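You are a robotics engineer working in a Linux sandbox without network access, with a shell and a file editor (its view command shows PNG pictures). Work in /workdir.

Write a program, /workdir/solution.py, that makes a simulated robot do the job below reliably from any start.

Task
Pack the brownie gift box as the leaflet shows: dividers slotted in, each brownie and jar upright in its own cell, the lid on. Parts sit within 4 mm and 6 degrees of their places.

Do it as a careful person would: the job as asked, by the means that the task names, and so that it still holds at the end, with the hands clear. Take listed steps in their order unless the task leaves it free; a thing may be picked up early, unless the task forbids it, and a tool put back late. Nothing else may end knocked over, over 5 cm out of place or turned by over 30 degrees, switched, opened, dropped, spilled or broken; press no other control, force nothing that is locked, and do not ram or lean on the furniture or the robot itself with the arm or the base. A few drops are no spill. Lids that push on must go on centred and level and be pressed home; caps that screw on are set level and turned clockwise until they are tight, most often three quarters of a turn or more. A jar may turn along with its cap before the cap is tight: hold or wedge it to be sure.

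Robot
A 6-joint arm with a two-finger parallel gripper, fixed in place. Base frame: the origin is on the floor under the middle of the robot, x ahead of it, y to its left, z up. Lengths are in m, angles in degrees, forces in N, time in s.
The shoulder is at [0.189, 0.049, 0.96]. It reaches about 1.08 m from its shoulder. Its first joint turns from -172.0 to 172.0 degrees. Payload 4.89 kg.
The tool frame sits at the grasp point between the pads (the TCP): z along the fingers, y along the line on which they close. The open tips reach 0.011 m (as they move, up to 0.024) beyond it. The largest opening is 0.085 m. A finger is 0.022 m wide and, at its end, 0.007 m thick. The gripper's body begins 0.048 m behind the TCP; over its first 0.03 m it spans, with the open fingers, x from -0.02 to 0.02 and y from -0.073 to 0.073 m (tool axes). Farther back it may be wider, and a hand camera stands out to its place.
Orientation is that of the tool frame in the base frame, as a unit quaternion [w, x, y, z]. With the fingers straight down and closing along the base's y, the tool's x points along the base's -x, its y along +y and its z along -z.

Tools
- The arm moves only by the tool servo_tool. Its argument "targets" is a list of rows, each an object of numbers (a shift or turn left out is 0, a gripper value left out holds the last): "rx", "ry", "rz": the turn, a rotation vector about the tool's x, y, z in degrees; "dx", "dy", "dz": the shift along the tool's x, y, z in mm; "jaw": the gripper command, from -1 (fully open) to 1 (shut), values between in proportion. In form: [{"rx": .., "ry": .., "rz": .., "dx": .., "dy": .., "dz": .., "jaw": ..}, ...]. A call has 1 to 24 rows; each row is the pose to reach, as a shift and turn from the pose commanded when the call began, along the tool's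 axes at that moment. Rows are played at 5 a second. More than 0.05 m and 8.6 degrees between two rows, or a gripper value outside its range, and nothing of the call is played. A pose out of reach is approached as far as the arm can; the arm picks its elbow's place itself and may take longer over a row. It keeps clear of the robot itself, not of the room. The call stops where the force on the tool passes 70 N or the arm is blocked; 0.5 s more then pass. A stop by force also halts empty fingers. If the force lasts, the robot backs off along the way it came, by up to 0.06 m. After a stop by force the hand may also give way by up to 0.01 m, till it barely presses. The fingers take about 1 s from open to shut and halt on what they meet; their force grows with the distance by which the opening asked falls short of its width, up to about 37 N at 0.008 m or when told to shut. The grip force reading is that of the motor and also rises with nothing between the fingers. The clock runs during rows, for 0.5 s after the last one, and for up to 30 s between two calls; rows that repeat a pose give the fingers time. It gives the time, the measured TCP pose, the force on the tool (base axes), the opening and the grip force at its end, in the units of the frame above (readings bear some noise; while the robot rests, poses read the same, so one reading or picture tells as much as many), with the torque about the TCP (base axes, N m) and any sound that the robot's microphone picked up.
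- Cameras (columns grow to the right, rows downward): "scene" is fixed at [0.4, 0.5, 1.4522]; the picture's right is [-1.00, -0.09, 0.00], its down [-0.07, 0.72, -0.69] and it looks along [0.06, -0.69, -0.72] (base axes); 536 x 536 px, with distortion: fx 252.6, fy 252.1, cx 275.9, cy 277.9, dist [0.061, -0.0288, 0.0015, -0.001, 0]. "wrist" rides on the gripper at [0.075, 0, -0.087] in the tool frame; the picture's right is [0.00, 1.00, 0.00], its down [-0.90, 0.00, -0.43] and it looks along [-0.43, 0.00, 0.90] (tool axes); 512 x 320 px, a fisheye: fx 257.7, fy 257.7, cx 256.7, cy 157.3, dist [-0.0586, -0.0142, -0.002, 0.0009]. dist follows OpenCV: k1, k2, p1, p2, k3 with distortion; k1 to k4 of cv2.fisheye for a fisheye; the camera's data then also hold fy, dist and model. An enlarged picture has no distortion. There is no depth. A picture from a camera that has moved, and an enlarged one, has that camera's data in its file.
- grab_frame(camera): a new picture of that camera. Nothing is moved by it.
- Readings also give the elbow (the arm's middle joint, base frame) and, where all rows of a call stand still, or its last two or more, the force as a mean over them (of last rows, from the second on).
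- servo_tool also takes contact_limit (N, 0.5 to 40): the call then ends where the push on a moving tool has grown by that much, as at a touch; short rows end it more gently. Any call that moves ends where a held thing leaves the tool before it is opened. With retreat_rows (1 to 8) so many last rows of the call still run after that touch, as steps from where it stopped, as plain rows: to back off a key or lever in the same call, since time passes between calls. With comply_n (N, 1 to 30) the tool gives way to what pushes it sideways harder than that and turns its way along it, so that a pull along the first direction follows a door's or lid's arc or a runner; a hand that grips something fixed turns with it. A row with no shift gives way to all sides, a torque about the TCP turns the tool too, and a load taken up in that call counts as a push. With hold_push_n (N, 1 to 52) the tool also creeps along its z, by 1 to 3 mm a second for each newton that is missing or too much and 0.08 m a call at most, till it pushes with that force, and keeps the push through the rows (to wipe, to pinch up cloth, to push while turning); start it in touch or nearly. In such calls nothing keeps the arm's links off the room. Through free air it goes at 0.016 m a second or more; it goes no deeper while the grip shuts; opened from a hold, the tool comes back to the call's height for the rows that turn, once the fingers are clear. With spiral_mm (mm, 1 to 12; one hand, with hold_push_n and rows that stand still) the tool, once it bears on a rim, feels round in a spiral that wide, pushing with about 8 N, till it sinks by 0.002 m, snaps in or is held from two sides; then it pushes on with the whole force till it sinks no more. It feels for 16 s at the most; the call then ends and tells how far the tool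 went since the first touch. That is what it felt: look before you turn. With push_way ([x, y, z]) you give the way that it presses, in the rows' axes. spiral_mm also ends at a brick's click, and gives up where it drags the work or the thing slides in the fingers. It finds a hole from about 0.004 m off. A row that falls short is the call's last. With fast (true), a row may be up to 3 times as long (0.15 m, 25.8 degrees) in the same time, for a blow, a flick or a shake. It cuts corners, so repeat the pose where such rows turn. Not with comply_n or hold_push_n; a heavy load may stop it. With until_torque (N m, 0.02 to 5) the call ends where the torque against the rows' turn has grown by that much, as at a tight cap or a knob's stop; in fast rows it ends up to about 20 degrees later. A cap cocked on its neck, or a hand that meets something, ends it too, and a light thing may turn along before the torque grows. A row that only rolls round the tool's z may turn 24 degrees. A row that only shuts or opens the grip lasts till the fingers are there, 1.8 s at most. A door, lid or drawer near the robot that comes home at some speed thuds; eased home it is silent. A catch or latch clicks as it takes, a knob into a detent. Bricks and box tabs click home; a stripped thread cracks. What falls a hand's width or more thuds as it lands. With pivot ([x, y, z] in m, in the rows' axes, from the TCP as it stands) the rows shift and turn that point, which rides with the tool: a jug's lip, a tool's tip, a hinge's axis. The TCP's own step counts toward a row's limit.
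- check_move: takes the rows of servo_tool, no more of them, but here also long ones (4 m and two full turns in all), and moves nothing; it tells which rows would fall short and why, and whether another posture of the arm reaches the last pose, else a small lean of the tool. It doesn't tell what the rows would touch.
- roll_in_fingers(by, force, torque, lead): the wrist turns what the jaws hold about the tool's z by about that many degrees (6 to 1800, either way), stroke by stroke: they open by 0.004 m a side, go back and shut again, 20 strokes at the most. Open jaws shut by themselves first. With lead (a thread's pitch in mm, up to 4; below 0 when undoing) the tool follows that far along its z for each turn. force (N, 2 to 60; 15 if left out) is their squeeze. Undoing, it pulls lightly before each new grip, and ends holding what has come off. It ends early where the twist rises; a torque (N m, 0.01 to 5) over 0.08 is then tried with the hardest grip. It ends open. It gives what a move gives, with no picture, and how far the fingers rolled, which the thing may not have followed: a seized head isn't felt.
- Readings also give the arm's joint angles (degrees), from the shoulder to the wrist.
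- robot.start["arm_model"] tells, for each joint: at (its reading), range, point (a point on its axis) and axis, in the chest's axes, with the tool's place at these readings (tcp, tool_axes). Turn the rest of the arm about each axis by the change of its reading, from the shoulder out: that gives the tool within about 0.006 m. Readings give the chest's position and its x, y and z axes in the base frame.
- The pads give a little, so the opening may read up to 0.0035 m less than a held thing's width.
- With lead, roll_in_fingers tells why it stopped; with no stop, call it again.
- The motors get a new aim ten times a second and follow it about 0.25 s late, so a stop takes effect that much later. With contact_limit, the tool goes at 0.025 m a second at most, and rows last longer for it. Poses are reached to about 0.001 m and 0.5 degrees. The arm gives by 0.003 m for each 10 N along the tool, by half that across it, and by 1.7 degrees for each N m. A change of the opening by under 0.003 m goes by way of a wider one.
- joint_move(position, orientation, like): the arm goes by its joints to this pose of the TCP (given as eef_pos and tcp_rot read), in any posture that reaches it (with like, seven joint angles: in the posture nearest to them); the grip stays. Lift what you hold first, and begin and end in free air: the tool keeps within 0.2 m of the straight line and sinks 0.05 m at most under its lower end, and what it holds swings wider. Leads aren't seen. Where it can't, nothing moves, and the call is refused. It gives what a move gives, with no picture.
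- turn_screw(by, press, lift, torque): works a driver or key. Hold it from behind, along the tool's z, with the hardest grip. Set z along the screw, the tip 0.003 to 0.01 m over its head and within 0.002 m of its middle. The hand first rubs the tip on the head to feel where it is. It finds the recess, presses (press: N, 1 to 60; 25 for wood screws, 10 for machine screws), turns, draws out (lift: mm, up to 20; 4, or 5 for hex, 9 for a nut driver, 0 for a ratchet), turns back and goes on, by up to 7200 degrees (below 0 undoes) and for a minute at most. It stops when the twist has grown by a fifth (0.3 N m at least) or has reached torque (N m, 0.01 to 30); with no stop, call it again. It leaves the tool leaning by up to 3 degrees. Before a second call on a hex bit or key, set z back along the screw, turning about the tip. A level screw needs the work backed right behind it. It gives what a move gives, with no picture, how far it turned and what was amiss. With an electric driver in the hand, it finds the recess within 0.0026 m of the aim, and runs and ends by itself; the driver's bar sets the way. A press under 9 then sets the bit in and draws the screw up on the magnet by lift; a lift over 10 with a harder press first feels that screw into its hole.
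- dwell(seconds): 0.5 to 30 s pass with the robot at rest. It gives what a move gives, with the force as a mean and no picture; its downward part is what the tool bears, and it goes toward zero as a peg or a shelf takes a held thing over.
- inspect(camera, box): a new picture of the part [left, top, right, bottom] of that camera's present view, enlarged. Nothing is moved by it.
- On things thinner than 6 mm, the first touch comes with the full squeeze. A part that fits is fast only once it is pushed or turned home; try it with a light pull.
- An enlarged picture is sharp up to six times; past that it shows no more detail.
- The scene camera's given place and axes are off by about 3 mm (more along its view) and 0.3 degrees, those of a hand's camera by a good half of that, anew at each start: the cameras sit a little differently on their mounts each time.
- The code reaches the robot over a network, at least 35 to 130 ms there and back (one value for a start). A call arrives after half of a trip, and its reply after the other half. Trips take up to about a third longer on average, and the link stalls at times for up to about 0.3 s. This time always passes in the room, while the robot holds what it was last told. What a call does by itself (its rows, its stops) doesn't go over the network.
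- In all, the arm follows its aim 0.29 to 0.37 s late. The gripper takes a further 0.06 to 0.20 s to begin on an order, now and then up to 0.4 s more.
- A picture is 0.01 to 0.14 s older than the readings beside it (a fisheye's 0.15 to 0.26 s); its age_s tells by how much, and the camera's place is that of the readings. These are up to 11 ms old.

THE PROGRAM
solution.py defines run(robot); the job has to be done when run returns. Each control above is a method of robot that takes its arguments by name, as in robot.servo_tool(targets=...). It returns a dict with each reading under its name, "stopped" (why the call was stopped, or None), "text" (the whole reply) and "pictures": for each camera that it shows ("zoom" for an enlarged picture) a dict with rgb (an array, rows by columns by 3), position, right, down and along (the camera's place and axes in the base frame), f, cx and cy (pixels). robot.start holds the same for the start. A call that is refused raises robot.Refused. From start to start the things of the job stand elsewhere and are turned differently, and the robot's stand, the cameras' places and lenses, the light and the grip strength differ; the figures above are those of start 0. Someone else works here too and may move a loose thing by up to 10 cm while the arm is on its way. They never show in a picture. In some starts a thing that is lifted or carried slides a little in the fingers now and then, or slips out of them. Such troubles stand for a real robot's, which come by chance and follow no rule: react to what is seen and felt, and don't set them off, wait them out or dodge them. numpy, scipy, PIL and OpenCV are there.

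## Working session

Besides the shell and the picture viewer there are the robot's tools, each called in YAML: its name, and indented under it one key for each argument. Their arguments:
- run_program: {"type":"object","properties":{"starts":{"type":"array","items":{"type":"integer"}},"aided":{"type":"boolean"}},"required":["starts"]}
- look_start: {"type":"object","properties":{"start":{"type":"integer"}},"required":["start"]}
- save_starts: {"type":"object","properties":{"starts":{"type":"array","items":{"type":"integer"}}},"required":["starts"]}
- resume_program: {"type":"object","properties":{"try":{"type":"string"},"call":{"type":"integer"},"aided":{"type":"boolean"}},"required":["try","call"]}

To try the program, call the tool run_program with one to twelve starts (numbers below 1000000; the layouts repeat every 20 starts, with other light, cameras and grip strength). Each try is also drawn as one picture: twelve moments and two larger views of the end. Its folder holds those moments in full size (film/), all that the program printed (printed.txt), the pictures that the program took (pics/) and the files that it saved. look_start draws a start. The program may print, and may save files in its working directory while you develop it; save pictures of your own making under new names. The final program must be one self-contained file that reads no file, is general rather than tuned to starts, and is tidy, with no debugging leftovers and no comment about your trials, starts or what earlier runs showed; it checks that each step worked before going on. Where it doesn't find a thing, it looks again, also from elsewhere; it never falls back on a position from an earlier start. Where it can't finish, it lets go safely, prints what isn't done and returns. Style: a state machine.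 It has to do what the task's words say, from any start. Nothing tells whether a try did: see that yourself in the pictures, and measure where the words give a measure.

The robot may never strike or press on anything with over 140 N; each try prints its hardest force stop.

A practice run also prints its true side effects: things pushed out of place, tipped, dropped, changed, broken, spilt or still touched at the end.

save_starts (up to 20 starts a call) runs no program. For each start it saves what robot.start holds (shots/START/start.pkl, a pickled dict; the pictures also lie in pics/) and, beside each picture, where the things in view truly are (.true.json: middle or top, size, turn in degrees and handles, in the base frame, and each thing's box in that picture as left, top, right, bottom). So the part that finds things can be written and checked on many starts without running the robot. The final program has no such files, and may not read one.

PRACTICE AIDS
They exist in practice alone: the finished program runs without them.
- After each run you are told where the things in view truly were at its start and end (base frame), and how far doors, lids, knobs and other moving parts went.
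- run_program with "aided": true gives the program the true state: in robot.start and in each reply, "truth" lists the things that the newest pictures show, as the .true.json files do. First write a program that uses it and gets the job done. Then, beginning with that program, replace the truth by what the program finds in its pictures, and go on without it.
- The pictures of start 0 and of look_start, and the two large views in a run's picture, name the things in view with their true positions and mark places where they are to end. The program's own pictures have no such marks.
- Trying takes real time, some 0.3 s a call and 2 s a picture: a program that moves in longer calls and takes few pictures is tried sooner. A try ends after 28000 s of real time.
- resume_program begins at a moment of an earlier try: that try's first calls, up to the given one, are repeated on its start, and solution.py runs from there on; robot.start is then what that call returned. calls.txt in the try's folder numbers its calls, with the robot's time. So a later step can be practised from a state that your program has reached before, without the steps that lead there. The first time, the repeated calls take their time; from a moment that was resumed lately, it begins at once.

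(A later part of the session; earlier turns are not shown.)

```bash
cd /workdir && cat src/50_motion.py src/55_room.py src/60_parts.py
```

```text
# ---------------------------------------------------------------- motion

class Arm:
    """Moves the tool to poses in the base frame and takes the hand camera's pictures."""

    def __init__(self, robot):
        self.robot, self.reply = robot, robot.start
        self.kinematics = Kinematics(robot.start)
        self.correction = np.eye(4)
        self.lens = View(robot.start["pictures"]["wrist"], opening=robot.start["grip_width"])
        self.offsets = [self.lens.tool[:3, 3] - robot.start["eef_pos"]]
        self.aim, self.landings = self.tool, 1
        self.jaw = self.opening

    @property
    def tool(self):
        """The measured pose, in the same terms as the hand camera's pose."""
        w, x, y, z = self.reply["tcp_rot"]
        return pose(Rotation.from_quat([x, y, z, w]).as_matrix(),
                    self.reply["eef_pos"] + np.mean(self.offsets, 0))

    @property
    def opening(self):
        return self.reply["grip_width"]

    @property
    def force(self):
        return np.array(self.reply["contact_force"])

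    def line(self, start, goal, step=45 * MM):
        """Poses from start to goal that turn the way the wrist's roll joint allows."""
        (swing_a, yaw_a), (swing_b, yaw_b) = (swing_twist(t @ FINGERS_DOWN) for t in (start, goal))
        change = wrap(yaw_b - yaw_a)
        a, b = self.kinematics.solve(start), self.kinematics.solve(goal)
        if a is not None and b is not None:
            by_joints = (b[0][0] - b[0][6]) - (a[0][0] - a[0][6])
            change += 360 * np.round((by_joints - change) / 360)
        angle = np.hypot(change, np.linalg.norm(swing_b - swing_a))
        rows = max(apart(start, goal) / step, angle / 7.5)
        shares = np.linspace(0, 1, max(int(np.ceil(rows)), 1) + 1)[1:]
        if rows > 1:
            shares = np.concatenate([[0.3 * shares[0]], shares[:-1], [1 - 0.3 * shares[0], 1]])
        return [shift(*start[:3, 3] + s * (goal[:3, 3] - start[:3, 3]))
                @ turn(z=yaw_a + s * change) @ turn(*swing_a + s * (swing_b - swing_a)) @ FINGERS_DOWN
                for s in shares]

    def follow(self, poses, opening=None, **options):
        """Plays the poses as rows; tells whether it got to the end without a stop."""
        if opening is not None:
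            self.jaw = opening
        jaw = float(np.clip(1 - 2 * self.jaw / FULL_OPENING, -1, 1))
        for first in range(0, len(poses), 24):
            batch, back = poses[first:first + 24], inv(self.aim)
            rows = [dict(zip(("dx", "dy", "dz", "rx", "ry", "rz", "jaw"),
                             map(float, [*step[:3, 3] / MM, *rotvec(step), jaw])))
                    for step in (back @ target for target in batch)]
            self.reply = self.robot.servo_tool(targets=rows, **options)
            DBG.call(self, batch, options)  # DBG
            if self.reply["stopped"] or any(key.startswith("out of reach") for key in self.reply):
                self.aim, self.landings = self.tool, 1
                return False
            self.note_landing(batch[-1], at_rest=len(batch) > 1 and np.allclose(batch[-1], batch[-2]))
            if "hold_push_n" in options:
                self.aim, self.landings = self.tool, 1
        return True

    def note_landing(self, target, at_rest):
        """Each landing scatters a little; their mean tells where the arm really aims."""
        way = apart(self.aim, target)
        self.aim = target.copy()
        if way > 0.1:
            self.landings = min(self.landings, 1)
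        if at_rest and way > 0.5 * MM and np.linalg.norm(self.force) < 2.5:
            self.landings += 1
            self.aim[:3, 3] += (self.tool[:3, 3] - target[:3, 3]) / self.landings

    def move(self, *goals, step=45 * MM, rest=2, **options):
        poses = [self.aim]
        for goal in goals:
            poses += self.line(poses[-1], goal, step)
        return self.follow(poses[1:] + [poses[-1]] * rest, **options)

    def grip(self, opening):
        return self.follow([self.aim] * 3, opening=opening)

    def look(self, points=None):
        """A hand camera picture: the whole view, or enlarged to hold these points."""
        if points is None:
            picture = self.robot.grab_frame(camera="wrist")["pictures"]["wrist"]
        else:
            local = apply(inv(self.tool @ CAMERA_MOUNT @ self.correction), points)
            flat = np.clip(local[:, :2] / np.maximum(local[:, 2:], 0.01), [-1.1, -0.7], [1.1, 0.7])
            low, high = flat.min(0) - 0.02, flat.max(0) + 0.02
            middle, half = (low + high) / 2, np.clip((high - low).max() / 2, 0.11, 0.9)
            rim = middle + half * np.array([[-1, -1], [-1, 1], [1, -1], [1, 1]])
            rim /= np.maximum(np.linalg.norm(rim, axis=1, keepdims=True) / 1.8, 1)
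            pixels = self.lens.project_local(np.column_stack([rim, np.ones(4)]))
            box = [pixels[:2, 0].max(), pixels[::2, 1].max(), pixels[2:, 0].min(), pixels[1::2, 1].min()]
            box = np.clip(box, 0, np.tile(self.lens.size, 2))
            picture = self.robot.inspect(camera="wrist", box=box.tolist())["pictures"]["zoom"]
        view = View(picture, self.correction, self.opening)
        DBG.view(self, view, picture)  # DBG
        self.offsets.append(view.tool[:3, 3] - self.reply["eef_pos"])
        return view


HOVER = 70 * MM


def sighting(target, distance, yaw, slant, bearing):
    """The tool pose from which the camera sees `target` at `slant` from the vertical, along the
    heading `yaw`, and at `bearing` from the fingers' direction."""
    ray = np.array([-np.sin(np.radians(bearing)), 0, np.cos(np.radians(bearing))])
    return (shift(*target) @ turn(z=yaw) @ FINGERS_DOWN @ turn(y=bearing - slant)
            @ shift(*-(CAMERA_MOUNT[:3, 3] + distance * ray)))


class Room:
    """What the hand and the arm must keep clear of: fixtures, as blocks by name, and loose parts."""

    AMPLE, ENOUGH = 30 * MM, 20 * MM

    def __init__(self, arm):
        self.arm, self.fixtures, self.parts = arm, {}, []
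        self.hub = shift(*arm.tool[:3, 3])

    def blocks(self, skip=()):
        things = [*self.fixtures.items(), *((part, part.blocks) for part in self.parts)]
        return [block for thing, own in things if thing not in skip for block in own]

    def gaps(self, tool, skin, blocks, slack):
        """The gap to each block at this pose, up to AMPLE; -1 if a joint has less than `slack` left."""
        solved = self.arm.kinematics.solve(tool)
        if solved is None or self.arm.kinematics.slack(solved[0]) < slack:
            return np.full(len(blocks) + 1, -1.0)
        _, centres, radii = solved
        points = apply(tool, skin)
        middle = points.mean(0)
        spheres = np.vstack([middle, centres])
        radii = np.append(np.linalg.norm(points - middle, axis=1).max(), radii)
        gaps = [self.AMPLE]
        for block in blocks:
            rough = block.distance(spheres) - radii
            if rough[0] < self.AMPLE:
                rough[0] = block.distance(points).min()
            gaps.append(min(rough.min(), self.AMPLE))
        return np.array(gaps)

    def clearance(self, tool, skin, skip=()):
        return self.gaps(tool, skin, self.blocks(skip), 12).min()

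    def exits(self, tool):
        """Ways from a pose into the open: up, back toward the robot, or to the hub above the box."""
        x, y, z = (inv(self.hub) @ tool)[:3, 3]
        upright = turn(z=swing_twist(tool @ FINGERS_DOWN)[1]) @ FINGERS_DOWN
        ways = [[tool]]
        for height in (0, 0.1):
            up, back = (pose(tool[:3, :3], apply(self.hub, (depth, y, max(z, height)))) for depth in (x, min(x, 0)))
            hub = shift(*apply(self.hub, (0, 0, height))) @ upright
            level = pose(tool[:3, :3], apply(self.hub, (min(x, 0), y, z)))
            ways += [[tool, up], [tool, back], [tool, up, back], [tool, hub], [tool, up, hub], [tool, level]]
        return ways

    def route(self, start, goal, skin, skip=()):
        """The shortest route that keeps well clear, or else the clearest, as (gap, waypoints).
        A block that is near at either end may stay as near for a little of the way."""
        blocks, legs = self.blocks(skip), {}
        ends = [(tool, self.gaps(tool, skin, blocks, -9).clip(-0.03)) for tool in (start, goal)]

        def leg_gap(a, b, least):
            gap = self.ENOUGH
            for tool in self.arm.line(a, b, 20 * MM):
                gaps = self.gaps(tool, skin, blocks, 3)
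                excused = np.minimum(*(near - 2 * MM + 0.15 * travel(tool, end) for end, near in ends))
                gap = gaps[gaps < excused].min(initial=gap)
                if gap <= least:
                    break
            return gap

        routes = [out + home[::-1] for out in self.exits(start) for home in self.exits(goal)]
        best = (3 * MM, None)
        for route in sorted(routes, key=lambda route: sum(travel(a, b) + 0.01 for a, b in zip(route, route[1:]))):
            gap = self.ENOUGH
            for a, b in zip(route, route[1:]):
                key = a.tobytes() + b.tobytes()
                if gap > best[0] and key not in legs:
                    legs[key] = leg_gap(a, b, best[0])
                gap = min(gap, legs.get(key, gap))
            if gap > best[0]:
                best = (gap, route[1:])
            if gap >= self.ENOUGH:
                break
        return best

    def roomiest(self, tools, skin):
        """The first of these poses that has room to spare, or else the one with the most."""
        gaps = []
        for tool in tools:
            gaps.append(self.clearance(tool, skin))
            if gaps[-1] >= self.ENOUGH:
                break
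        return tools[np.argmax(gaps)]

    def plan_grasp(self, part):
        """The most upright hold on a part that leaves room, as (cost, hold); None if there is none."""
        now = swing_twist(self.arm.aim @ FINGERS_DOWN)[1] - heading(part.pose)
        best_gap, best = 0, None
        for cost, hold in sorted((hold.cost + abs(wrap(hold.yaw - now)) / 200, hold) for hold in part.holds()):
            tool, skin = part.pose @ hold.tool(), hand_skin(hold.opening)
            gap = self.clearance(tool, skin, [part])
            if gap > best_gap and all(block.distance(apply(tool, skin)).min() > MM for block in part.blocks):
                gap = min(gap, self.clearance(shift(z=HOVER) @ tool, skin, [part]))
                if gap > best_gap:
                    best_gap, best = gap + 0.2 * MM, (cost, hold)
            if best and best_gap > 6 * MM - cost * 0.3 * MM:
                break
        DBG.log('      plan', part.kind, round(best_gap * 1000, 1), best and tuple(round(float(v), 3) for v in best[1]))  # DBG
        return best


# ---------------------------------------------------------------- the box and the fixtures
# The box frame lies in the middle of the rim: x across the box, away from the robot, y along it.

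TABLE_HEIGHT = 0.74
RIM_HEIGHT, BOX_DEPTH = 46 * MM, 38 * MM
BOX_HALF, BOX_INNER = np.array([82.5, 107.5]) * MM, np.array([73.5, 98.5]) * MM
PITCH, SLOT_WIDTH, SLOT_DEPTH = 50 * MM, 4 * MM, 5.5 * MM
LEAFLET_WIDTH, LEAFLET_HEIGHT, LEAFLET_LEAN = 0.42, 0.30, 30
RACK_HALF, RACK_HEIGHT, RACK_TOP = np.array([55, 84]) * MM, 18 * MM, 40 * MM
RACK_PLACES = [("long", 72 * MM), ("long", 36 * MM), ("short", 0), ("short", -36 * MM), ("short", -72 * MM)]


@functools.cache
def box_outline(slots):
    outline = Outline()
    for axis, side in itertools.product((0, 1), (1, -1)):
        out, along = np.eye(3)[axis] * side, np.eye(3)[1 - axis]
        outer, inner, length = BOX_HALF[axis], BOX_INNER[axis], BOX_HALF[1 - axis] - 6 * MM
        outline.line(out * outer - along * length, out * outer + along * length, 24, out, 1, "rim")
        cells = 4 - axis
        for middle in (np.arange(cells) - (cells - 1) / 2) * PITCH:
            outline.line(out * inner + along * (middle - 18 * MM), out * inner + along * (middle + 18 * MM),
                         5, -out, 1, "rim", face=-out)
        for middle in (np.arange(cells - 1) - (cells - 2) / 2) * PITCH * slots:
            for wall in (1, -1) * slots:
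                at = along * (middle + wall * SLOT_WIDTH / 2)
                outline.line(at + out * (inner + MM), at + out * (inner + SLOT_DEPTH - MM), 3,
                             -along * wall, 1, "slot")
    return outline


def box_walls(box):
    inner, outer = np.array([*BOX_INNER, 0]), np.array([*BOX_HALF, 0])
    return [Block.between(out * inner - along * outer - UP * BOX_DEPTH, (out + along) * outer, box)
            for out, along in SIDES]


def leaflet_outline():
    outline, half = Outline(), LEAFLET_WIDTH / 2
    slope = turn(y=LEAFLET_LEAN)[:3, 2]
    outline.line((0, -half, 0), (0, half, 0), 30, (-1, 0, 0))
    for side in (1, -1):
        foot = np.array([0, side * half, 0])
        outline.line(foot, foot + slope * LEAFLET_HEIGHT / 2, 20, (0, side, 0))
    return outline


# ---------------------------------------------------------------- the loose parts

PAD_HALF_WIDTH = 11 * MM


class Hold(collections.namedtuple("Hold", "cost yaw tilt twist roll opening width bite offset")):
    """A way to pinch a part. The fingers close along the part's y axis turned by `yaw`, lean by
    `tilt` about that line, and reach `bite` below the top, `offset` from its middle.
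    `twist` and `roll` are slight misalignments; the closing fingers take out the twist."""

    def tool(self, shut=False):
        """The tool in the part's frame, before or after the fingers have shut."""
        along = PAD_HALF_WIDTH * np.sin(np.radians(self.tilt))
        askew = turn(z=0 if shut else self.twist) @ turn(x=self.roll)
        return (turn(z=self.yaw) @ askew @ shift(along - self.offset, 0, abs(along) - self.bite)
                @ FINGERS_DOWN @ turn(y=-self.tilt) @ shift(z=-tip_reach(self.width)))


class Part:
    """A loose thing of the job. Its frame lies in the middle of its top face."""

    turns = (0, 180)

    def __init__(self, kind, place):
        self.kind, self.pose = kind, place
        self.blocks = [Block.between((*-self.half, -self.height), (*self.half, 0), place)]

    def at(self, place):
        return type(self)(self.kind, place)

    def bounds(self, margin=0.0):
        return apply(self.blocks[0].frame, corners(self.blocks[0].half + (margin, margin, 0)))

    def top(self):
        grid = np.array([(x, y, 0) for x in np.linspace(-1, 1, 6) for y in np.linspace(-1, 1, 4)])
        return apply(self.pose, grid * (*self.half - MM, 0))

    def squeeze(self, hold):
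        """The opening to ask for."""
        return 0.0

    def slid(self, view, frame, slides, swings):
        """Poses that the part may have slid to between the fingers."""
        return [shift(*slide * MM) @ about(frame[:3, 3], turn(*view.tool[:3, 1] * swing)) @ frame
                for slide in slides for swing in swings]


class Divider(Part):
    height, press, slack = 35 * MM, 12, 16 * MM

    def __init__(self, kind, place):
        self.half = np.array([103 if kind == "long" else 78, 1.5]) * MM
        self.outline = self.shape(*self.half)
        super().__init__(kind, place)

    @staticmethod
    @functools.cache
    def shape(length, skin):
        outline = Outline()
        for side in (1, -1):
            for start in np.arange(-2, 2) * PITCH:
                a, b = np.clip([start + 6 * MM, start + PITCH - 6 * MM], 9 * MM - length, length - 9 * MM)
                outline.line((a, side * skin, 0), (b, side * skin, 0), 8, (0, side, 0), tag="top")
            for end in (length, -length):
                outline.line((0.92 * end, side * skin, 0), (end, side * skin, 0), 3, (0, side, 0), tag="tip")
            outline.line((side * length, -skin / 2, 0), (side * length, skin / 2, 0), 4, (side, 0, 0),
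                         tag="end", face=(side, 0, 1))
        return outline

    def holds(self):
        offset = PITCH / 2 if self.kind == "long" else 0
        return [Hold(0, yaw, 0, 0, 0, 16 * MM, 3 * MM, 18 * MM, offset) for yaw in self.turns]

    def fit_ends(self, views, start, spread, reaches, blocks=()):
        """Slides the outline along the divider until it ends where the divider does."""
        fits = {x: Fit(views, self.outline, start @ shift(x * MM), spread, reaches, blocks) for x in range(-12, 13, 4)}
        return fits[max(fits, key=lambda x: sum(map(fits[x].support, ("top", "tip", "end"))) - abs(x) / 100)]

    def fit_standing(self, views, blocks):
        starts, spread = [self.pose @ shift(y=y * MM) for y in (0, 3, -3, 6, -6)], (4, 4, 0.3, 0.01, 0.01, 2)
        rough = best_fit(views, self.outline, starts, (0.01, *spread[1:]), (4, 2.5, 1.2), blocks)
        return self.fit_ends(views, rough.pose, spread, (2.5, 1.2, 0.8), blocks)

    def fit_held(self, view):
        return self.fit_ends([view], self.pose, (3, 2, 0.01, 0.01, 0.01, 1), (2.5, 1.2, 0.6, 0.4))

    def fit_seated(self, view, blocks):
        starts = [self.pose @ shift(y=y * MM) for y in (0, 1, -1)]
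        return best_fit([view], self.outline, starts, (1, 1, 0.01, 0.01, 0.01, 1), (1.5, 1, 0.7), blocks)


class Sweet(Part):
    """A brownie or a jar."""

    turns, press, slack = (0, 90, 180, 270), 0, 2.5 * MM

    def __init__(self, kind, place):
        self.round = kind == "jar"
        self.width, self.height = (39 * MM, 34 * MM) if self.round else (41 * MM, 30 * MM)
        self.half, self.outline = np.full(2, self.width / 2), self.shape(self.round)
        super().__init__(kind, place)

    @staticmethod
    @functools.cache
    def shape(round_, glare=False):
        if round_:
            outline = Outline().ring(19 * MM, 0, "top", UP, 0.8 * MM).ring(19 * MM, -8.7 * MM, "seam", -UP)
            outline.ring(19.65 * MM, -15.8 * MM, "side", sign=1).ring(19.65 * MM, -27 * MM, "side", sign=-1)
            return outline.ring(19.65 * MM, -34 * MM, "side", -UP, 4 * MM)
        half = (20.1 * MM, 20.1 * MM)
        outline = Outline().slab(half, -1.1 * MM, -5.2 * MM, 1.5 * MM, ("top", "", "seam"))
        if glare:
            outline.rectangle((18.6 * MM, 18.6 * MM), 0, 8, 1, "glare")
        return outline.slab(half, -5.2 * MM, -30 * MM, 1.5 * MM, ("", "side", "side"))

    def holds(self):
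        yaws, twists = (range(0, 360, 15), (0,)) if self.round else (self.turns, (0, 12, -12, 24, -24))
        return [Hold(abs(tilt) / 10 + abs(twist) / 5 + abs(roll) / 3 + 1.5 * (margin < 14), yaw, tilt, twist, roll,
                     self.width + round(margin + 0.6 * abs(twist) + 0.3 * abs(roll)) * MM, self.width, 12 * MM, 0)
                for yaw, tilt, twist, roll, margin in itertools.product(
                    yaws, range(-50, 51, 10), twists, (0, 8, -8, 16, -16), (14, 9))]

    def squeeze(self, hold):
        return hold.width - 4 * MM

    def fit_standing(self, views, blocks):
        middle = shift(z=-self.height / 2)
        upright = shift(*self.pose[:3, 3]) @ turn(z=heading(self.pose))
        starts = [self.pose] + [upright @ shift(z=z * MM) for z in (0, 4, -4)]
        starts += [upright @ middle @ turn(*8 * out) @ inv(middle) for out, _ in SIDES]
        return best_fit(views, self.outline, starts, (6, 6, 6, 8, 8, 5), (6, 4, 2.5, 1.2), blocks)

    def fit_held(self, view, blocks=()):
        starts = self.slid(view, self.pose, np.outer((0, -4, -8), UP), (0, 10, -10, 20, -20))
        rough = best_fit([view], self.outline, starts, (6, 6, 6, 8, 8, 5), (6, 4, 2.5, 1.2, 0.8), blocks).pose
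        across = unit(np.cross(view.tool[:3, 1], rough[:3, 3] - view.eye))
        starts = self.slid(view, rough, np.outer((0, 3, -3), across), (0, 5, -5, 12, -12))
        return best_fit([view], self.outline, starts, (6, 6, 6, 8, 8, 5), (2.5, 1.5, 1, 0.8), blocks)

    def fit_seated(self, view, blocks):
        starts = [self.pose @ shift(x * MM, y * MM) for x in (0, 2, -2) for y in (0, 2, -2)]
        starts += [] if self.round else [self.pose @ turn(z=yaw) for yaw in (6, -6)]
        outline, spin = self.shape(self.round, glare=self.kind == "toffee"), 0.01 if self.round else 4
        return best_fit([view], outline, starts, (2, 2, 0.01, 0.01, 0.01, spin), (2, 1.2, 0.8), blocks)


class Lid(Part):
    half, height, border = np.array([85.5, 110.5]) * MM, 18 * MM, 18.45 * MM
    press, slack = 20, 9 * MM
    bow = np.array([25, 8.9, 22]) * MM
    outline = (Outline().slab(half, 0, -height, 0, ("top", "", "side"))
               .rectangle(half - border, 0, 16, 1, "top"))

    def __init__(self, kind, place):
        super().__init__(kind, place)
        self.blocks.append(Block.between(self.bow * (-1, -1, 0), self.bow, place))

    def holds(self):
        return [Hold(abs(tilt) / 10 + 3 * (yaw % 180 > 0), yaw, tilt, 0, 0, width + 16 * MM, width, -4 * MM, 0)
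                for yaw, width in zip((0, 90, 180, 270), 2 * self.bow[[1, 0, 1, 0]]) for tilt in range(-50, 51, 5)]

    def fit_standing(self, views, blocks):
        return Fit(views, self.outline, self.pose, (8, 8, 3, 2, 2, 4), (9, 5, 2.5, 1.2), blocks)

    def fit_held(self, view):
        starts = self.slid(view, self.pose, np.outer((0, -6), UP), (0, 6, -6, 12, -12))
        return best_fit([view], self.outline, starts, (6, 6, 6, 6, 6, 3), (6, 4, 2.5, 1.2, 0.8))

    def fit_seated(self, view, blocks):
        return self.fit_standing([view], blocks)


def packing_order():
    """The leaflet's steps: each part with its place in the box frame."""
    level = shift(z=Divider.height - BOX_DEPTH)
    steps = [Divider("long", level @ shift(x * PITCH) @ turn(z=90)) for x in (-0.5, 0.5)]
    steps += [Divider("short", level @ shift(y=y * PITCH)) for y in (0, -1, 1)]
    cells = dict(jar=[(0, 0.5)], toffee=[(1, 0.5), (0, 1.5)], pistachio=[(1, -0.5)],
                 raspberry=[(1, 1.5)], blondie=[(1, -1.5)])
    for kind, places in cells.items():
        for place, side in itertools.product(places, (1, -1)):
            sweet = Sweet(kind, shift(*side * PITCH * np.array(place), -BOX_DEPTH))
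            steps.append(sweet.at(sweet.pose @ shift(z=sweet.height)))
    return steps + [Lid("lid", shift(z=2 * MM))]
```

```bash
cd /workdir && cat src/65_find.py src/70_bench.py
```

```text
# ---------------------------------------------------------------- finding things

WHITE_OVER_TABLE = np.array([0.10, 0.08])
HUES = {"raspberry": 10, "toffee": -55, "jar": -77, "pistachio": -100}


def tints(image):
    """Red and blue against green, from log colours: these do not change with shade."""
    return image[..., ::2] - image[..., 1:2]


def along_lines(image, lines, yaw, chart):
    return cv2.filter2D(image.astype(np.float32), -1, line_kernel(lines, yaw, chart.step),
                        borderType=cv2.BORDER_CONSTANT)


def find_box(views, chart, yaws, count=1):
    """The places that best match the box's bright rim: (score, pose)."""
    scores = 0
    for view in views:
        image, valid = view.flatten(chart)
        band = rectangle_scores(image.mean(2), valid, chart, (BOX_HALF + BOX_INNER) / 2, 9 * MM, 0.15, yaws)
        scores = scores + np.maximum(band, 0)
    return peaks(scores, chart, yaws, 0.1, count)


def fit_box(views, guess):
    """The box's exact pose, together with the camera's place on its mount."""
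    starts = [guess] + [guess @ shift(*corner) for corner in corners(4 * MM)]
    return best_fit(views, box_outline(True), starts, (5, 5, 5, 0.01, 0.01, 2), (6, 4, 2.5, 1.5, 1, 0.7), calibrate=True)


def find_white(view, table):
    """The tint that white has in this light, judged from the green table around the box."""
    image, valid = view.flatten(Chart(table, (-0.2, 0.2), (-0.45, 0.45), 4 * MM))
    found = tints(image)[valid]
    rank = np.argsort(found[:, 0])
    return np.median(found[rank[len(rank) // 10:len(rank) // 3]], 0) + WHITE_OVER_TABLE


def bare_table(views, chart, white):
    """1 where the chart shows the table's green, -1 where it shows something else."""
    total = 0
    for view in views:
        image, valid = view.flatten(chart)
        red = tints(cv2.blur(image, (3, 3)))[..., 0] - white[0]
        total = total + np.clip(-1 - red / (WHITE_OVER_TABLE[0] / 2), -1, 1) * valid
    return np.clip(total, -1, 1)


def find_side_walls(views, table, white):
    """Blocks for whatever stands beyond the table's ends, as far as these are in view."""
    chart = Chart(table, (-0.18, 0.18), (-0.8, 0.8), 2 * MM)
    green = bare_table(views, chart, white)
    y = chart.local[0, :, 1][(green > 0).mean(0) > 0.15]
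    return [Block.between((-0.2, end, -0.1), (1, end + side, 1), table)
            for end, side in ((y.min(), -1), (y.max(), 1))]


def find_leaflet(views, table, white):
    chart, yaws = Chart(table, (0.05, 0.5), (-0.6, 0.5), 4 * MM), np.arange(-30, 31, 2.0)
    green, half = bare_table(views, chart, white), LEAFLET_WIDTH / 2
    lines = [((x, -half), (x, half), weight) for x, weight in ((-0.01, 0.3), (0.01, -0.2), (0.04, -0.2))]
    lines += [((0, side * (half + gap)), (0.03, side * (half + gap)), weight)
              for side in (1, -1) for gap, weight in ((0.015, 0.075), (-0.01, -0.075))]
    score, place = peaks(np.array([along_lines(green, lines, yaw, chart) for yaw in yaws]), chart, yaws, 0.1, 1)[0]
    return Fit(views, leaflet_outline(), place, (15, 15, 0.1, 0.01, 0.01, 3), (8, 4, 2)).pose if score > 0.4 else None


def goldness(colours, white):
    return np.clip((white[1] - tints(colours)[..., 1]) / 0.5, 0, 1)


def golden(views, points, white):
    """How golden these points look, from 0 to 1, in the view that shows it best."""
    return max((goldness(logs(view.sample(view.project(points))), white)[seen].mean()
                for view in views if (seen := view.sees(points)).mean() > 0.5), default=0)


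def find_rack(views, chart, yaws, white, blocks, places):
    """The rack's frame at the dividers' tops, given the places that still hold a divider."""
    gold, count = 0, 0
    for view in views:
        image, valid = view.flatten(chart, blocks)
        gold = gold + goldness(image, white) * valid
        count = count + valid
    gold, lines = gold / np.maximum(count, 1), []
    for kind, y in places:
        half = Divider(kind, np.eye(4)).half[0]
        lines += [((-half, y), (half, y), 1)] + [((-half, y + gap), (half, y + gap), -0.3) for gap in (-0.018, 0.018)]
        for side, (gap, weight) in itertools.product((1, -1), ((-0.012, 0.2), (0.012, -0.2))):
            lines.append(((side * half, y), (side * (half + gap), y), weight))
    scores = np.array([along_lines(gold, lines, yaw, chart) for yaw in yaws]) / len(places)
    (score, place), = peaks(scores, chart, yaws, 0.1, 1)
    DBG.log('      rack', round(score, 2), DBG.P(place))  # DBG
    return place if score > 0.35 else None


def find_lid(views, chart, blocks):
    scores, yaws = 0, np.arange(-90, 90, 3.0)
    for view in views:
        image, valid = view.flatten(chart, blocks)
        band = rectangle_scores(tints(image)[..., 0], valid, chart, Lid.half - Lid.border / 2, Lid.border, 0.25, yaws)
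        scores = np.maximum(scores, band)
    (score, place), = peaks(scores, chart, yaws, 0.1, 1)
    fit = Lid("lid", place).fit_standing(views, blocks)
    DBG.log('      lid', round(score, 2), round(fit.support("top"), 2), DBG.P(fit.pose))  # DBG
    return [Lid("lid", fit.pose)] if score > 0.5 and fit.support("top") > 0.5 else []


def sweet_shapes(view, chart, blocks):
    """Places on the chart's plane that are bordered like a brownie or a jar: (score, pose, round)."""
    chart = chart.seen_in(view)
    if chart is None:
        return []
    image, valid = view.flatten(chart, blocks)
    slope_x, slope_y = np.gradient(cv2.GaussianBlur(image, (0, 0), 0.8), axis=(0, 1))
    yaws, half, radius = np.arange(0, 90, 7.5), 20.1 * MM, 19 * MM
    squares, arcs = [], np.zeros((4, *valid.shape))
    for yaw in yaws:
        c, s = np.cos(np.radians(yaw)), np.sin(np.radians(yaw))
        first, second = (np.sqrt(np.square(slope_x * p + slope_y * q) @ np.ones(3)) for p, q in ((c, s), (-s, c)))
        square = 1
        for side in range(4):
            edge, angle = np.tanh(np.maximum((first - second) * (-1) ** side, 0) / 0.08) * valid, yaw + 90 * side
            square = square * (0.03 + along_lines(edge, [((half, -0.017), (half, 0.017), 1)], angle, chart))
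            arcs[side] += along_lines(edge, [((radius, -MM), (radius, MM), 1 / len(yaws))], angle, chart)
        squares.append(square)
    stacks = {False: np.array(squares), True: (arcs + 0.03).prod(0, keepdims=True)}
    return [(score, place, round_) for round_, scores in stacks.items()
            for score, place in peaks(np.abs(scores) ** 0.25, chart, yaws, 0.012, 25) if score > 0.55]


def top_kind(view, place, round_, white):
    """Names a sweet by its top in one view, as (saturation, kind or None).
    Glare bleaches a glossy top but for its border, so the hue is taken from the richest colours."""
    chart = Chart(place, (-0.01975, 0.02), (-0.01975, 0.02), MM / 2)
    colours, local = (cv2.resize(grid, (40, 40), interpolation=cv2.INTER_AREA)
                      for grid in (logs(view.sample(view.project(chart.points))), chart.local))
    reach = np.linalg.norm(local, 2 if round_ else np.inf, axis=-1) + round_ * MM
    tint, inner = tints(colours) - white, reach < 16 * MM
    saturation = np.hypot(*np.median(tint[inner], 0))
    richest = np.median(sorted(tint[reach < 20 * MM], key=np.linalg.norm)[-60:], 0)
    hue, kinds = np.degrees(np.arctan2(richest[1], richest[0])), ["jar"]
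    if not round_:
        relief = (colours - median_filter(colours, (9, 9, 1)))[inner]
        sector = (np.arctan2(local[..., 1], local[..., 0])[inner] // (np.pi / 4)).astype(int) % 8
        if (np.bincount(sector, np.abs(relief).max(1) > 0.08) > 3).sum() < 7:
            return saturation, None
        darkest = np.percentile(relief[:, 1], 4)
        if darkest < -0.35 and saturation < 0.22 and np.hypot(*richest) < 0.6 and hue < -20:
            return saturation, "blondie"
        kinds = ["raspberry", "pistachio"] * int(darkest < -0.2) + ["toffee"] * int(darkest > -0.4)
    return saturation, next((kind for kind in kinds if np.hypot(*richest) > 0.35 and abs(hue - HUES[kind]) < 20), None)


def sweet_kind(views, place, round_, white, blocks):
    """Names a sweet by the view in which glare bleaches it least."""
    top = apply(place, corners([0.012, 0.012, 0]))
    names = [top_kind(view, place, round_, white) for view in views if view.sees(top, blocks).all()]
    return max(names, key=lambda name: name[0], default=(0, None))[1]


def find_sweets(views, chart, white, blocks, known=()):
    """The sweets other than the known parts that stand about upright, with their tops near the chart."""
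    shapes, found = [shape for view in views for shape in sweet_shapes(view, chart, blocks)], []

    def taken(place):
        middle = apply(place, -15 * MM * UP)
        return any(block.distance(middle) < 8 * MM for block in blocks) or any(
            part.blocks[0].distance(middle) < (18 if isinstance(part, Divider) else 12) * MM for part in (*known, *found))

    for score, place, round_ in sorted(shapes, key=lambda shape: -shape[0]):
        if taken(place) or score < 0.8 and sweet_kind(views, place, round_, white, blocks) is None:
            continue
        fit = Sweet("jar" if round_ else "brownie", place).fit_standing(views, blocks)
        kind = sweet_kind(views, fit.pose, round_, white, blocks)
        DBG.log('      shape', round(score, 2), kind, np.round(fit.pose[:3, 3], 3), round(fit.support("top", "seam"), 2), round(fit.support("side"), 2))  # DBG
        needed = max(0.5, 1.35 - score if kind in ("toffee", "jar") else 0)
        if kind and fit.support("top", "seam") > needed and not taken(fit.pose):
            found.append(Sweet(kind, fit.pose))
            found[-1].fit, found[-1].score = fit, score  # DBG
    return found

# ---------------------------------------------------------------- the work bench

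TABLE_SPAN = ((-0.22, 0.52), (-0.52, 0.6))
SURVEY_SPOTS = [(-0.06, 0), (-0.06, -0.27), (0.17, -0.27), (0.17, 0), (0.24, 0.3), (-0.02, 0.28)]


class Setback(Exception):
    """A step did not work out."""


class Bench:
    """What is known of the table and the things on it, and the ways to look at them."""

    def __init__(self, robot):
        self.arm = Arm(robot)
        self.room = Room(self.arm)
        self.box = self.table = self.white = self.rack = self.bare = None
        self.racked = list(RACK_PLACES)
        self.load = None

    def skin(self, opening):
        """Points on the hand and on the part that it carries."""
        blocks = self.load.blocks if self.load else []
        return np.vstack([hand_skin(round(opening, 3)), *(block.skin(0.015) for block in blocks)])

    def move(self, *goals, **options):
        if not self.arm.move(*goals, **options):
            raise Setback("a move was cut short")

    def go(self, goal, opening=None, skip=()):
        """Takes the hand to `goal` on a clear route."""
        gap, route = self.room.route(self.arm.aim, goal, self.skin(max(self.arm.opening, opening or 0)), skip)
        DBG.log('      route', round(gap * 1000), route and len(route))  # DBG
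        if route is None:
            raise Setback("there is no clear way to move")
        self.move(*route, step=45 * MM if gap > 12 * MM else 20 * MM, opening=opening)

    def look_at(self, points, distance, yaws=(), slants=(20, 30, 40, 50)):
        """A picture of these points, taken along one of the given headings if there is room."""
        target = points.mean(0)
        outward = np.degrees(np.arctan2(*(target - self.arm.kinematics.foot)[1::-1]))
        yaws = [*yaws, outward, outward + 30, outward - 30]
        tools = [sighting(target, distance, yaw, slant, 14) for slant in slants for yaw in yaws]
        self.go(self.room.roomiest(tools, self.skin(FULL_OPENING)), FULL_OPENING)
        return self.arm.look(points)

    def look_at_table(self, spot, radius, distance=0.38, yaw=0):
        points = apply(self.table, corners([radius, radius, 0]) + (*spot, 0))
        return self.look_at(points, distance, [heading(self.table) + yaw])

    def rim_corners(self, margin):
        return apply(self.box, corners([*BOX_HALF + margin, 0]))

    def chart(self, height, step):
        return Chart(self.table @ shift(z=height), *TABLE_SPAN, step)

    def screens(self):
        """The fixtures that can hide a part."""
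        return self.room.blocks(skip=["table", "walls", "jig", *self.room.parts])

    def set_box(self, box):
        self.box, self.table = box, box @ shift(z=-RIM_HEIGHT)
        self.room.hub = box @ shift(-0.04, 0, 0.1)
        self.room.fixtures.update(
            table=[Block.between((-0.22, -1, -0.04), (1, 1, 0), self.table)],
            jig=[Block.between((*-BOX_HALF - 0.01, 0), (*BOX_HALF + 0.01, 0.016), self.table)],
            box=[Block.between((*-BOX_HALF, -RIM_HEIGHT), (*BOX_HALF, 0), box)])

    def confirm_box(self, guess):
        """Looks at a supposed place of the box from above; tells whether the box is there."""
        if guess[:3, 0] @ (guess[:3, 3] - self.arm.kinematics.foot) < 0:
            guess = guess @ turn(z=180)
        self.go(sighting(apply(guess, (0.04, -0.03, 0)), 0.42, heading(guess), 22, 18), FULL_OPENING)
        view = self.arm.look(apply(guess, corners([*BOX_HALF + 0.03, 0])))
        (_, place), = find_box([view], Chart(guess, (-0.15, 0.15), (-0.17, 0.17), 2 * MM), np.arange(-9, 9.1, 1.5))
        fit = Fit([view], box_outline(False), place, (5, 5, 3, 0.01, 0.01, 2), (4, 3, 1.5))
        DBG.log('      box', round(fit.support(), 2), DBG.P(fit.pose))  # DBG
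        if fit.support() > 0.5:
            self.set_box(fit.pose)
        return self.box is not None

    def track_box(self, view, blocks=()):
        """Follows the small shifts of the box in its jig."""
        fit = Fit([view], box_outline(False), self.box, (3, 3, 0.01, 0.01, 0.01, 0.5), (3, 1.5, 1, 0.7), blocks)
        DBG.log('      track', round(fit.support(), 2), DBG.P(inv(self.box) @ fit.pose))  # DBG
        if fit.support() > 0.5:
            self.set_box(fit.pose)

    def map_fixtures(self, views, doubt):
        """Enters the walls and the leaflet, whose ends may be out by `doubt`."""
        self.room.fixtures["walls"] = find_side_walls(views, self.table, self.white)
        leaflet = find_leaflet(views, self.table, self.white)
        if leaflet is None:
            raise Setback("the leaflet is not in view")
        half = LEAFLET_WIDTH / 2 + doubt
        self.room.fixtures["leaflet"] = [
            Block.between((0, -half, 0), (0.01, half, LEAFLET_HEIGHT), leaflet @ turn(y=LEAFLET_LEAN)),
            Block.between((0.06, -half, 0), (0.15, half, 0.09), leaflet)]

    def map_rack(self, views):
        """Enters the rack and the dividers that have not been taken from it."""
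        chart, yaws = self.chart(RACK_TOP, 2 * MM), np.arange(-180, 180, 2.0)
        if self.rack is not None:
            chart, yaws = Chart(self.rack, (-0.26, 0.26), (-0.26, 0.26), 2 * MM), np.arange(-30, 31, 2.0)
        rack = find_rack(views, chart, yaws, self.white, self.room.fixtures["box"], self.racked)
        if rack is not None:
            self.room.parts = [part for part in self.room.parts if not self.slots_of(part)]
            self.room.parts += [Divider(kind, rack @ shift(y=y)) for kind, y in self.racked]
            self.rack, self.room.fixtures["rack"] = rack, [
                Block.between((*-RACK_HALF, -RACK_TOP), (*RACK_HALF, RACK_HEIGHT - RACK_TOP), rack)]

    def slots_of(self, part):
        """The entries of `racked` that this part stands for."""
        return [(kind, y) for kind, y in self.racked
                if kind == part.kind and self.rack is not None and apart(self.rack @ shift(y=y), part.pose) < 17 * MM]

    def map_returned(self, views, kind):
        """Enters dividers that stand in a slot of the rack again."""
        for _, y in RACK_PLACES:
            place = self.rack @ shift(y=y)
            if not any(apart(place, part.pose) < 25 * MM for part in self.room.parts):
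                fit = Divider(kind, place).fit_standing(views, self.screens())
                gold = golden(views, Divider(kind, fit.pose).top(), self.white)
                DBG.log('      returned', y, round(fit.support("top"), 2), round(fit.support("end"), 2), round(gold, 2))  # DBG
                if fit.support("top") > 0.6 and fit.support("end") > 0.4 and gold > 0.7:
                    self.room.parts.insert(0, Divider(kind, fit.pose))

    def remeasure(self, part, views):
        """Replaces a mapped part by what these views show of it; returns it, or None if it is gone."""
        self.room.parts.remove(part)
        blocks = self.screens() + [block for other in self.room.parts for block in other.blocks]
        fit = part.fit_standing(views, blocks)
        DBG.log('      remeasure', part.kind, round(fit.support("top", "seam"), 2), round(fit.support("side", "end"), 2), DBG.P(inv(part.pose) @ fit.pose), 'z', round(fit.pose[2, 3] - part.height - .74, 4), 'lean', round(lean(fit.pose), 1))  # DBG
        if fit.support("top", "seam") < 0.5 or any(apart(fit.pose, other.pose) < 25 * MM for other in self.room.parts):
            return None
        if isinstance(part, Sweet) and sweet_kind(views, fit.pose, part.round, self.white, ()) not in (None, part.kind):
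            return None
        self.room.parts.append(part.at(fit.pose))
        return self.room.parts[-1]

    def map_sweets(self, views, sure=()):
        """Checks the mapped parts that these views show, other than the sure ones, and enters new sweets."""
        for part in list(self.room.parts):
            showing = [view for view in views if view.sees(part.top(), self.screens()).mean() > 0.85]
            if showing and part not in sure and not isinstance(part, Divider):
                self.remeasure(part, showing)
        self.room.parts += find_sweets(views, self.chart(0.034, 1.5 * MM), self.white, self.screens(), self.room.parts)

    def map_parts(self, views, wanted):
        """Brings the map up to date, with a search for the wanted kinds of dividers and for the lid."""
        for kind in {"long", "short"} & set(wanted):
            if self.racked:
                self.map_rack(views)
            if self.rack is not None and len(self.racked) < len(RACK_PLACES):
                self.map_returned(views, kind)
        if "lid" in wanted and not self.mapped("lid"):
            self.room.parts += find_lid(views, self.chart(Lid.height, 3 * MM), self.screens())
        self.map_sweets(views)

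    def map_bare_table(self, views):
        """Notes the places around the box where there is plain table to stand a sweet on."""
        chart = Chart(self.table, (-0.22, 0.3), (-0.45, 0.45), 5 * MM)
        plain = cv2.blur(bare_table(views, chart, self.white), (15, 15), borderType=cv2.BORDER_CONSTANT) > 0.9
        self.bare = chart.points[::3, ::3][plain[::3, ::3]]

    def free_spots(self):
        """The plain places on the table, those with the most room around them first."""
        gaps = np.min([block.distance(self.bare + 0.04 * UP) for block in self.room.blocks(skip=["table"])], 0)
        return self.bare[np.argsort(0.1 * np.linalg.norm(self.bare - self.box[:3, 3], axis=1) - gaps.clip(0, 0.1))]

    def mapped(self, kind):
        return [part for part in self.room.parts if part.kind == kind]
```

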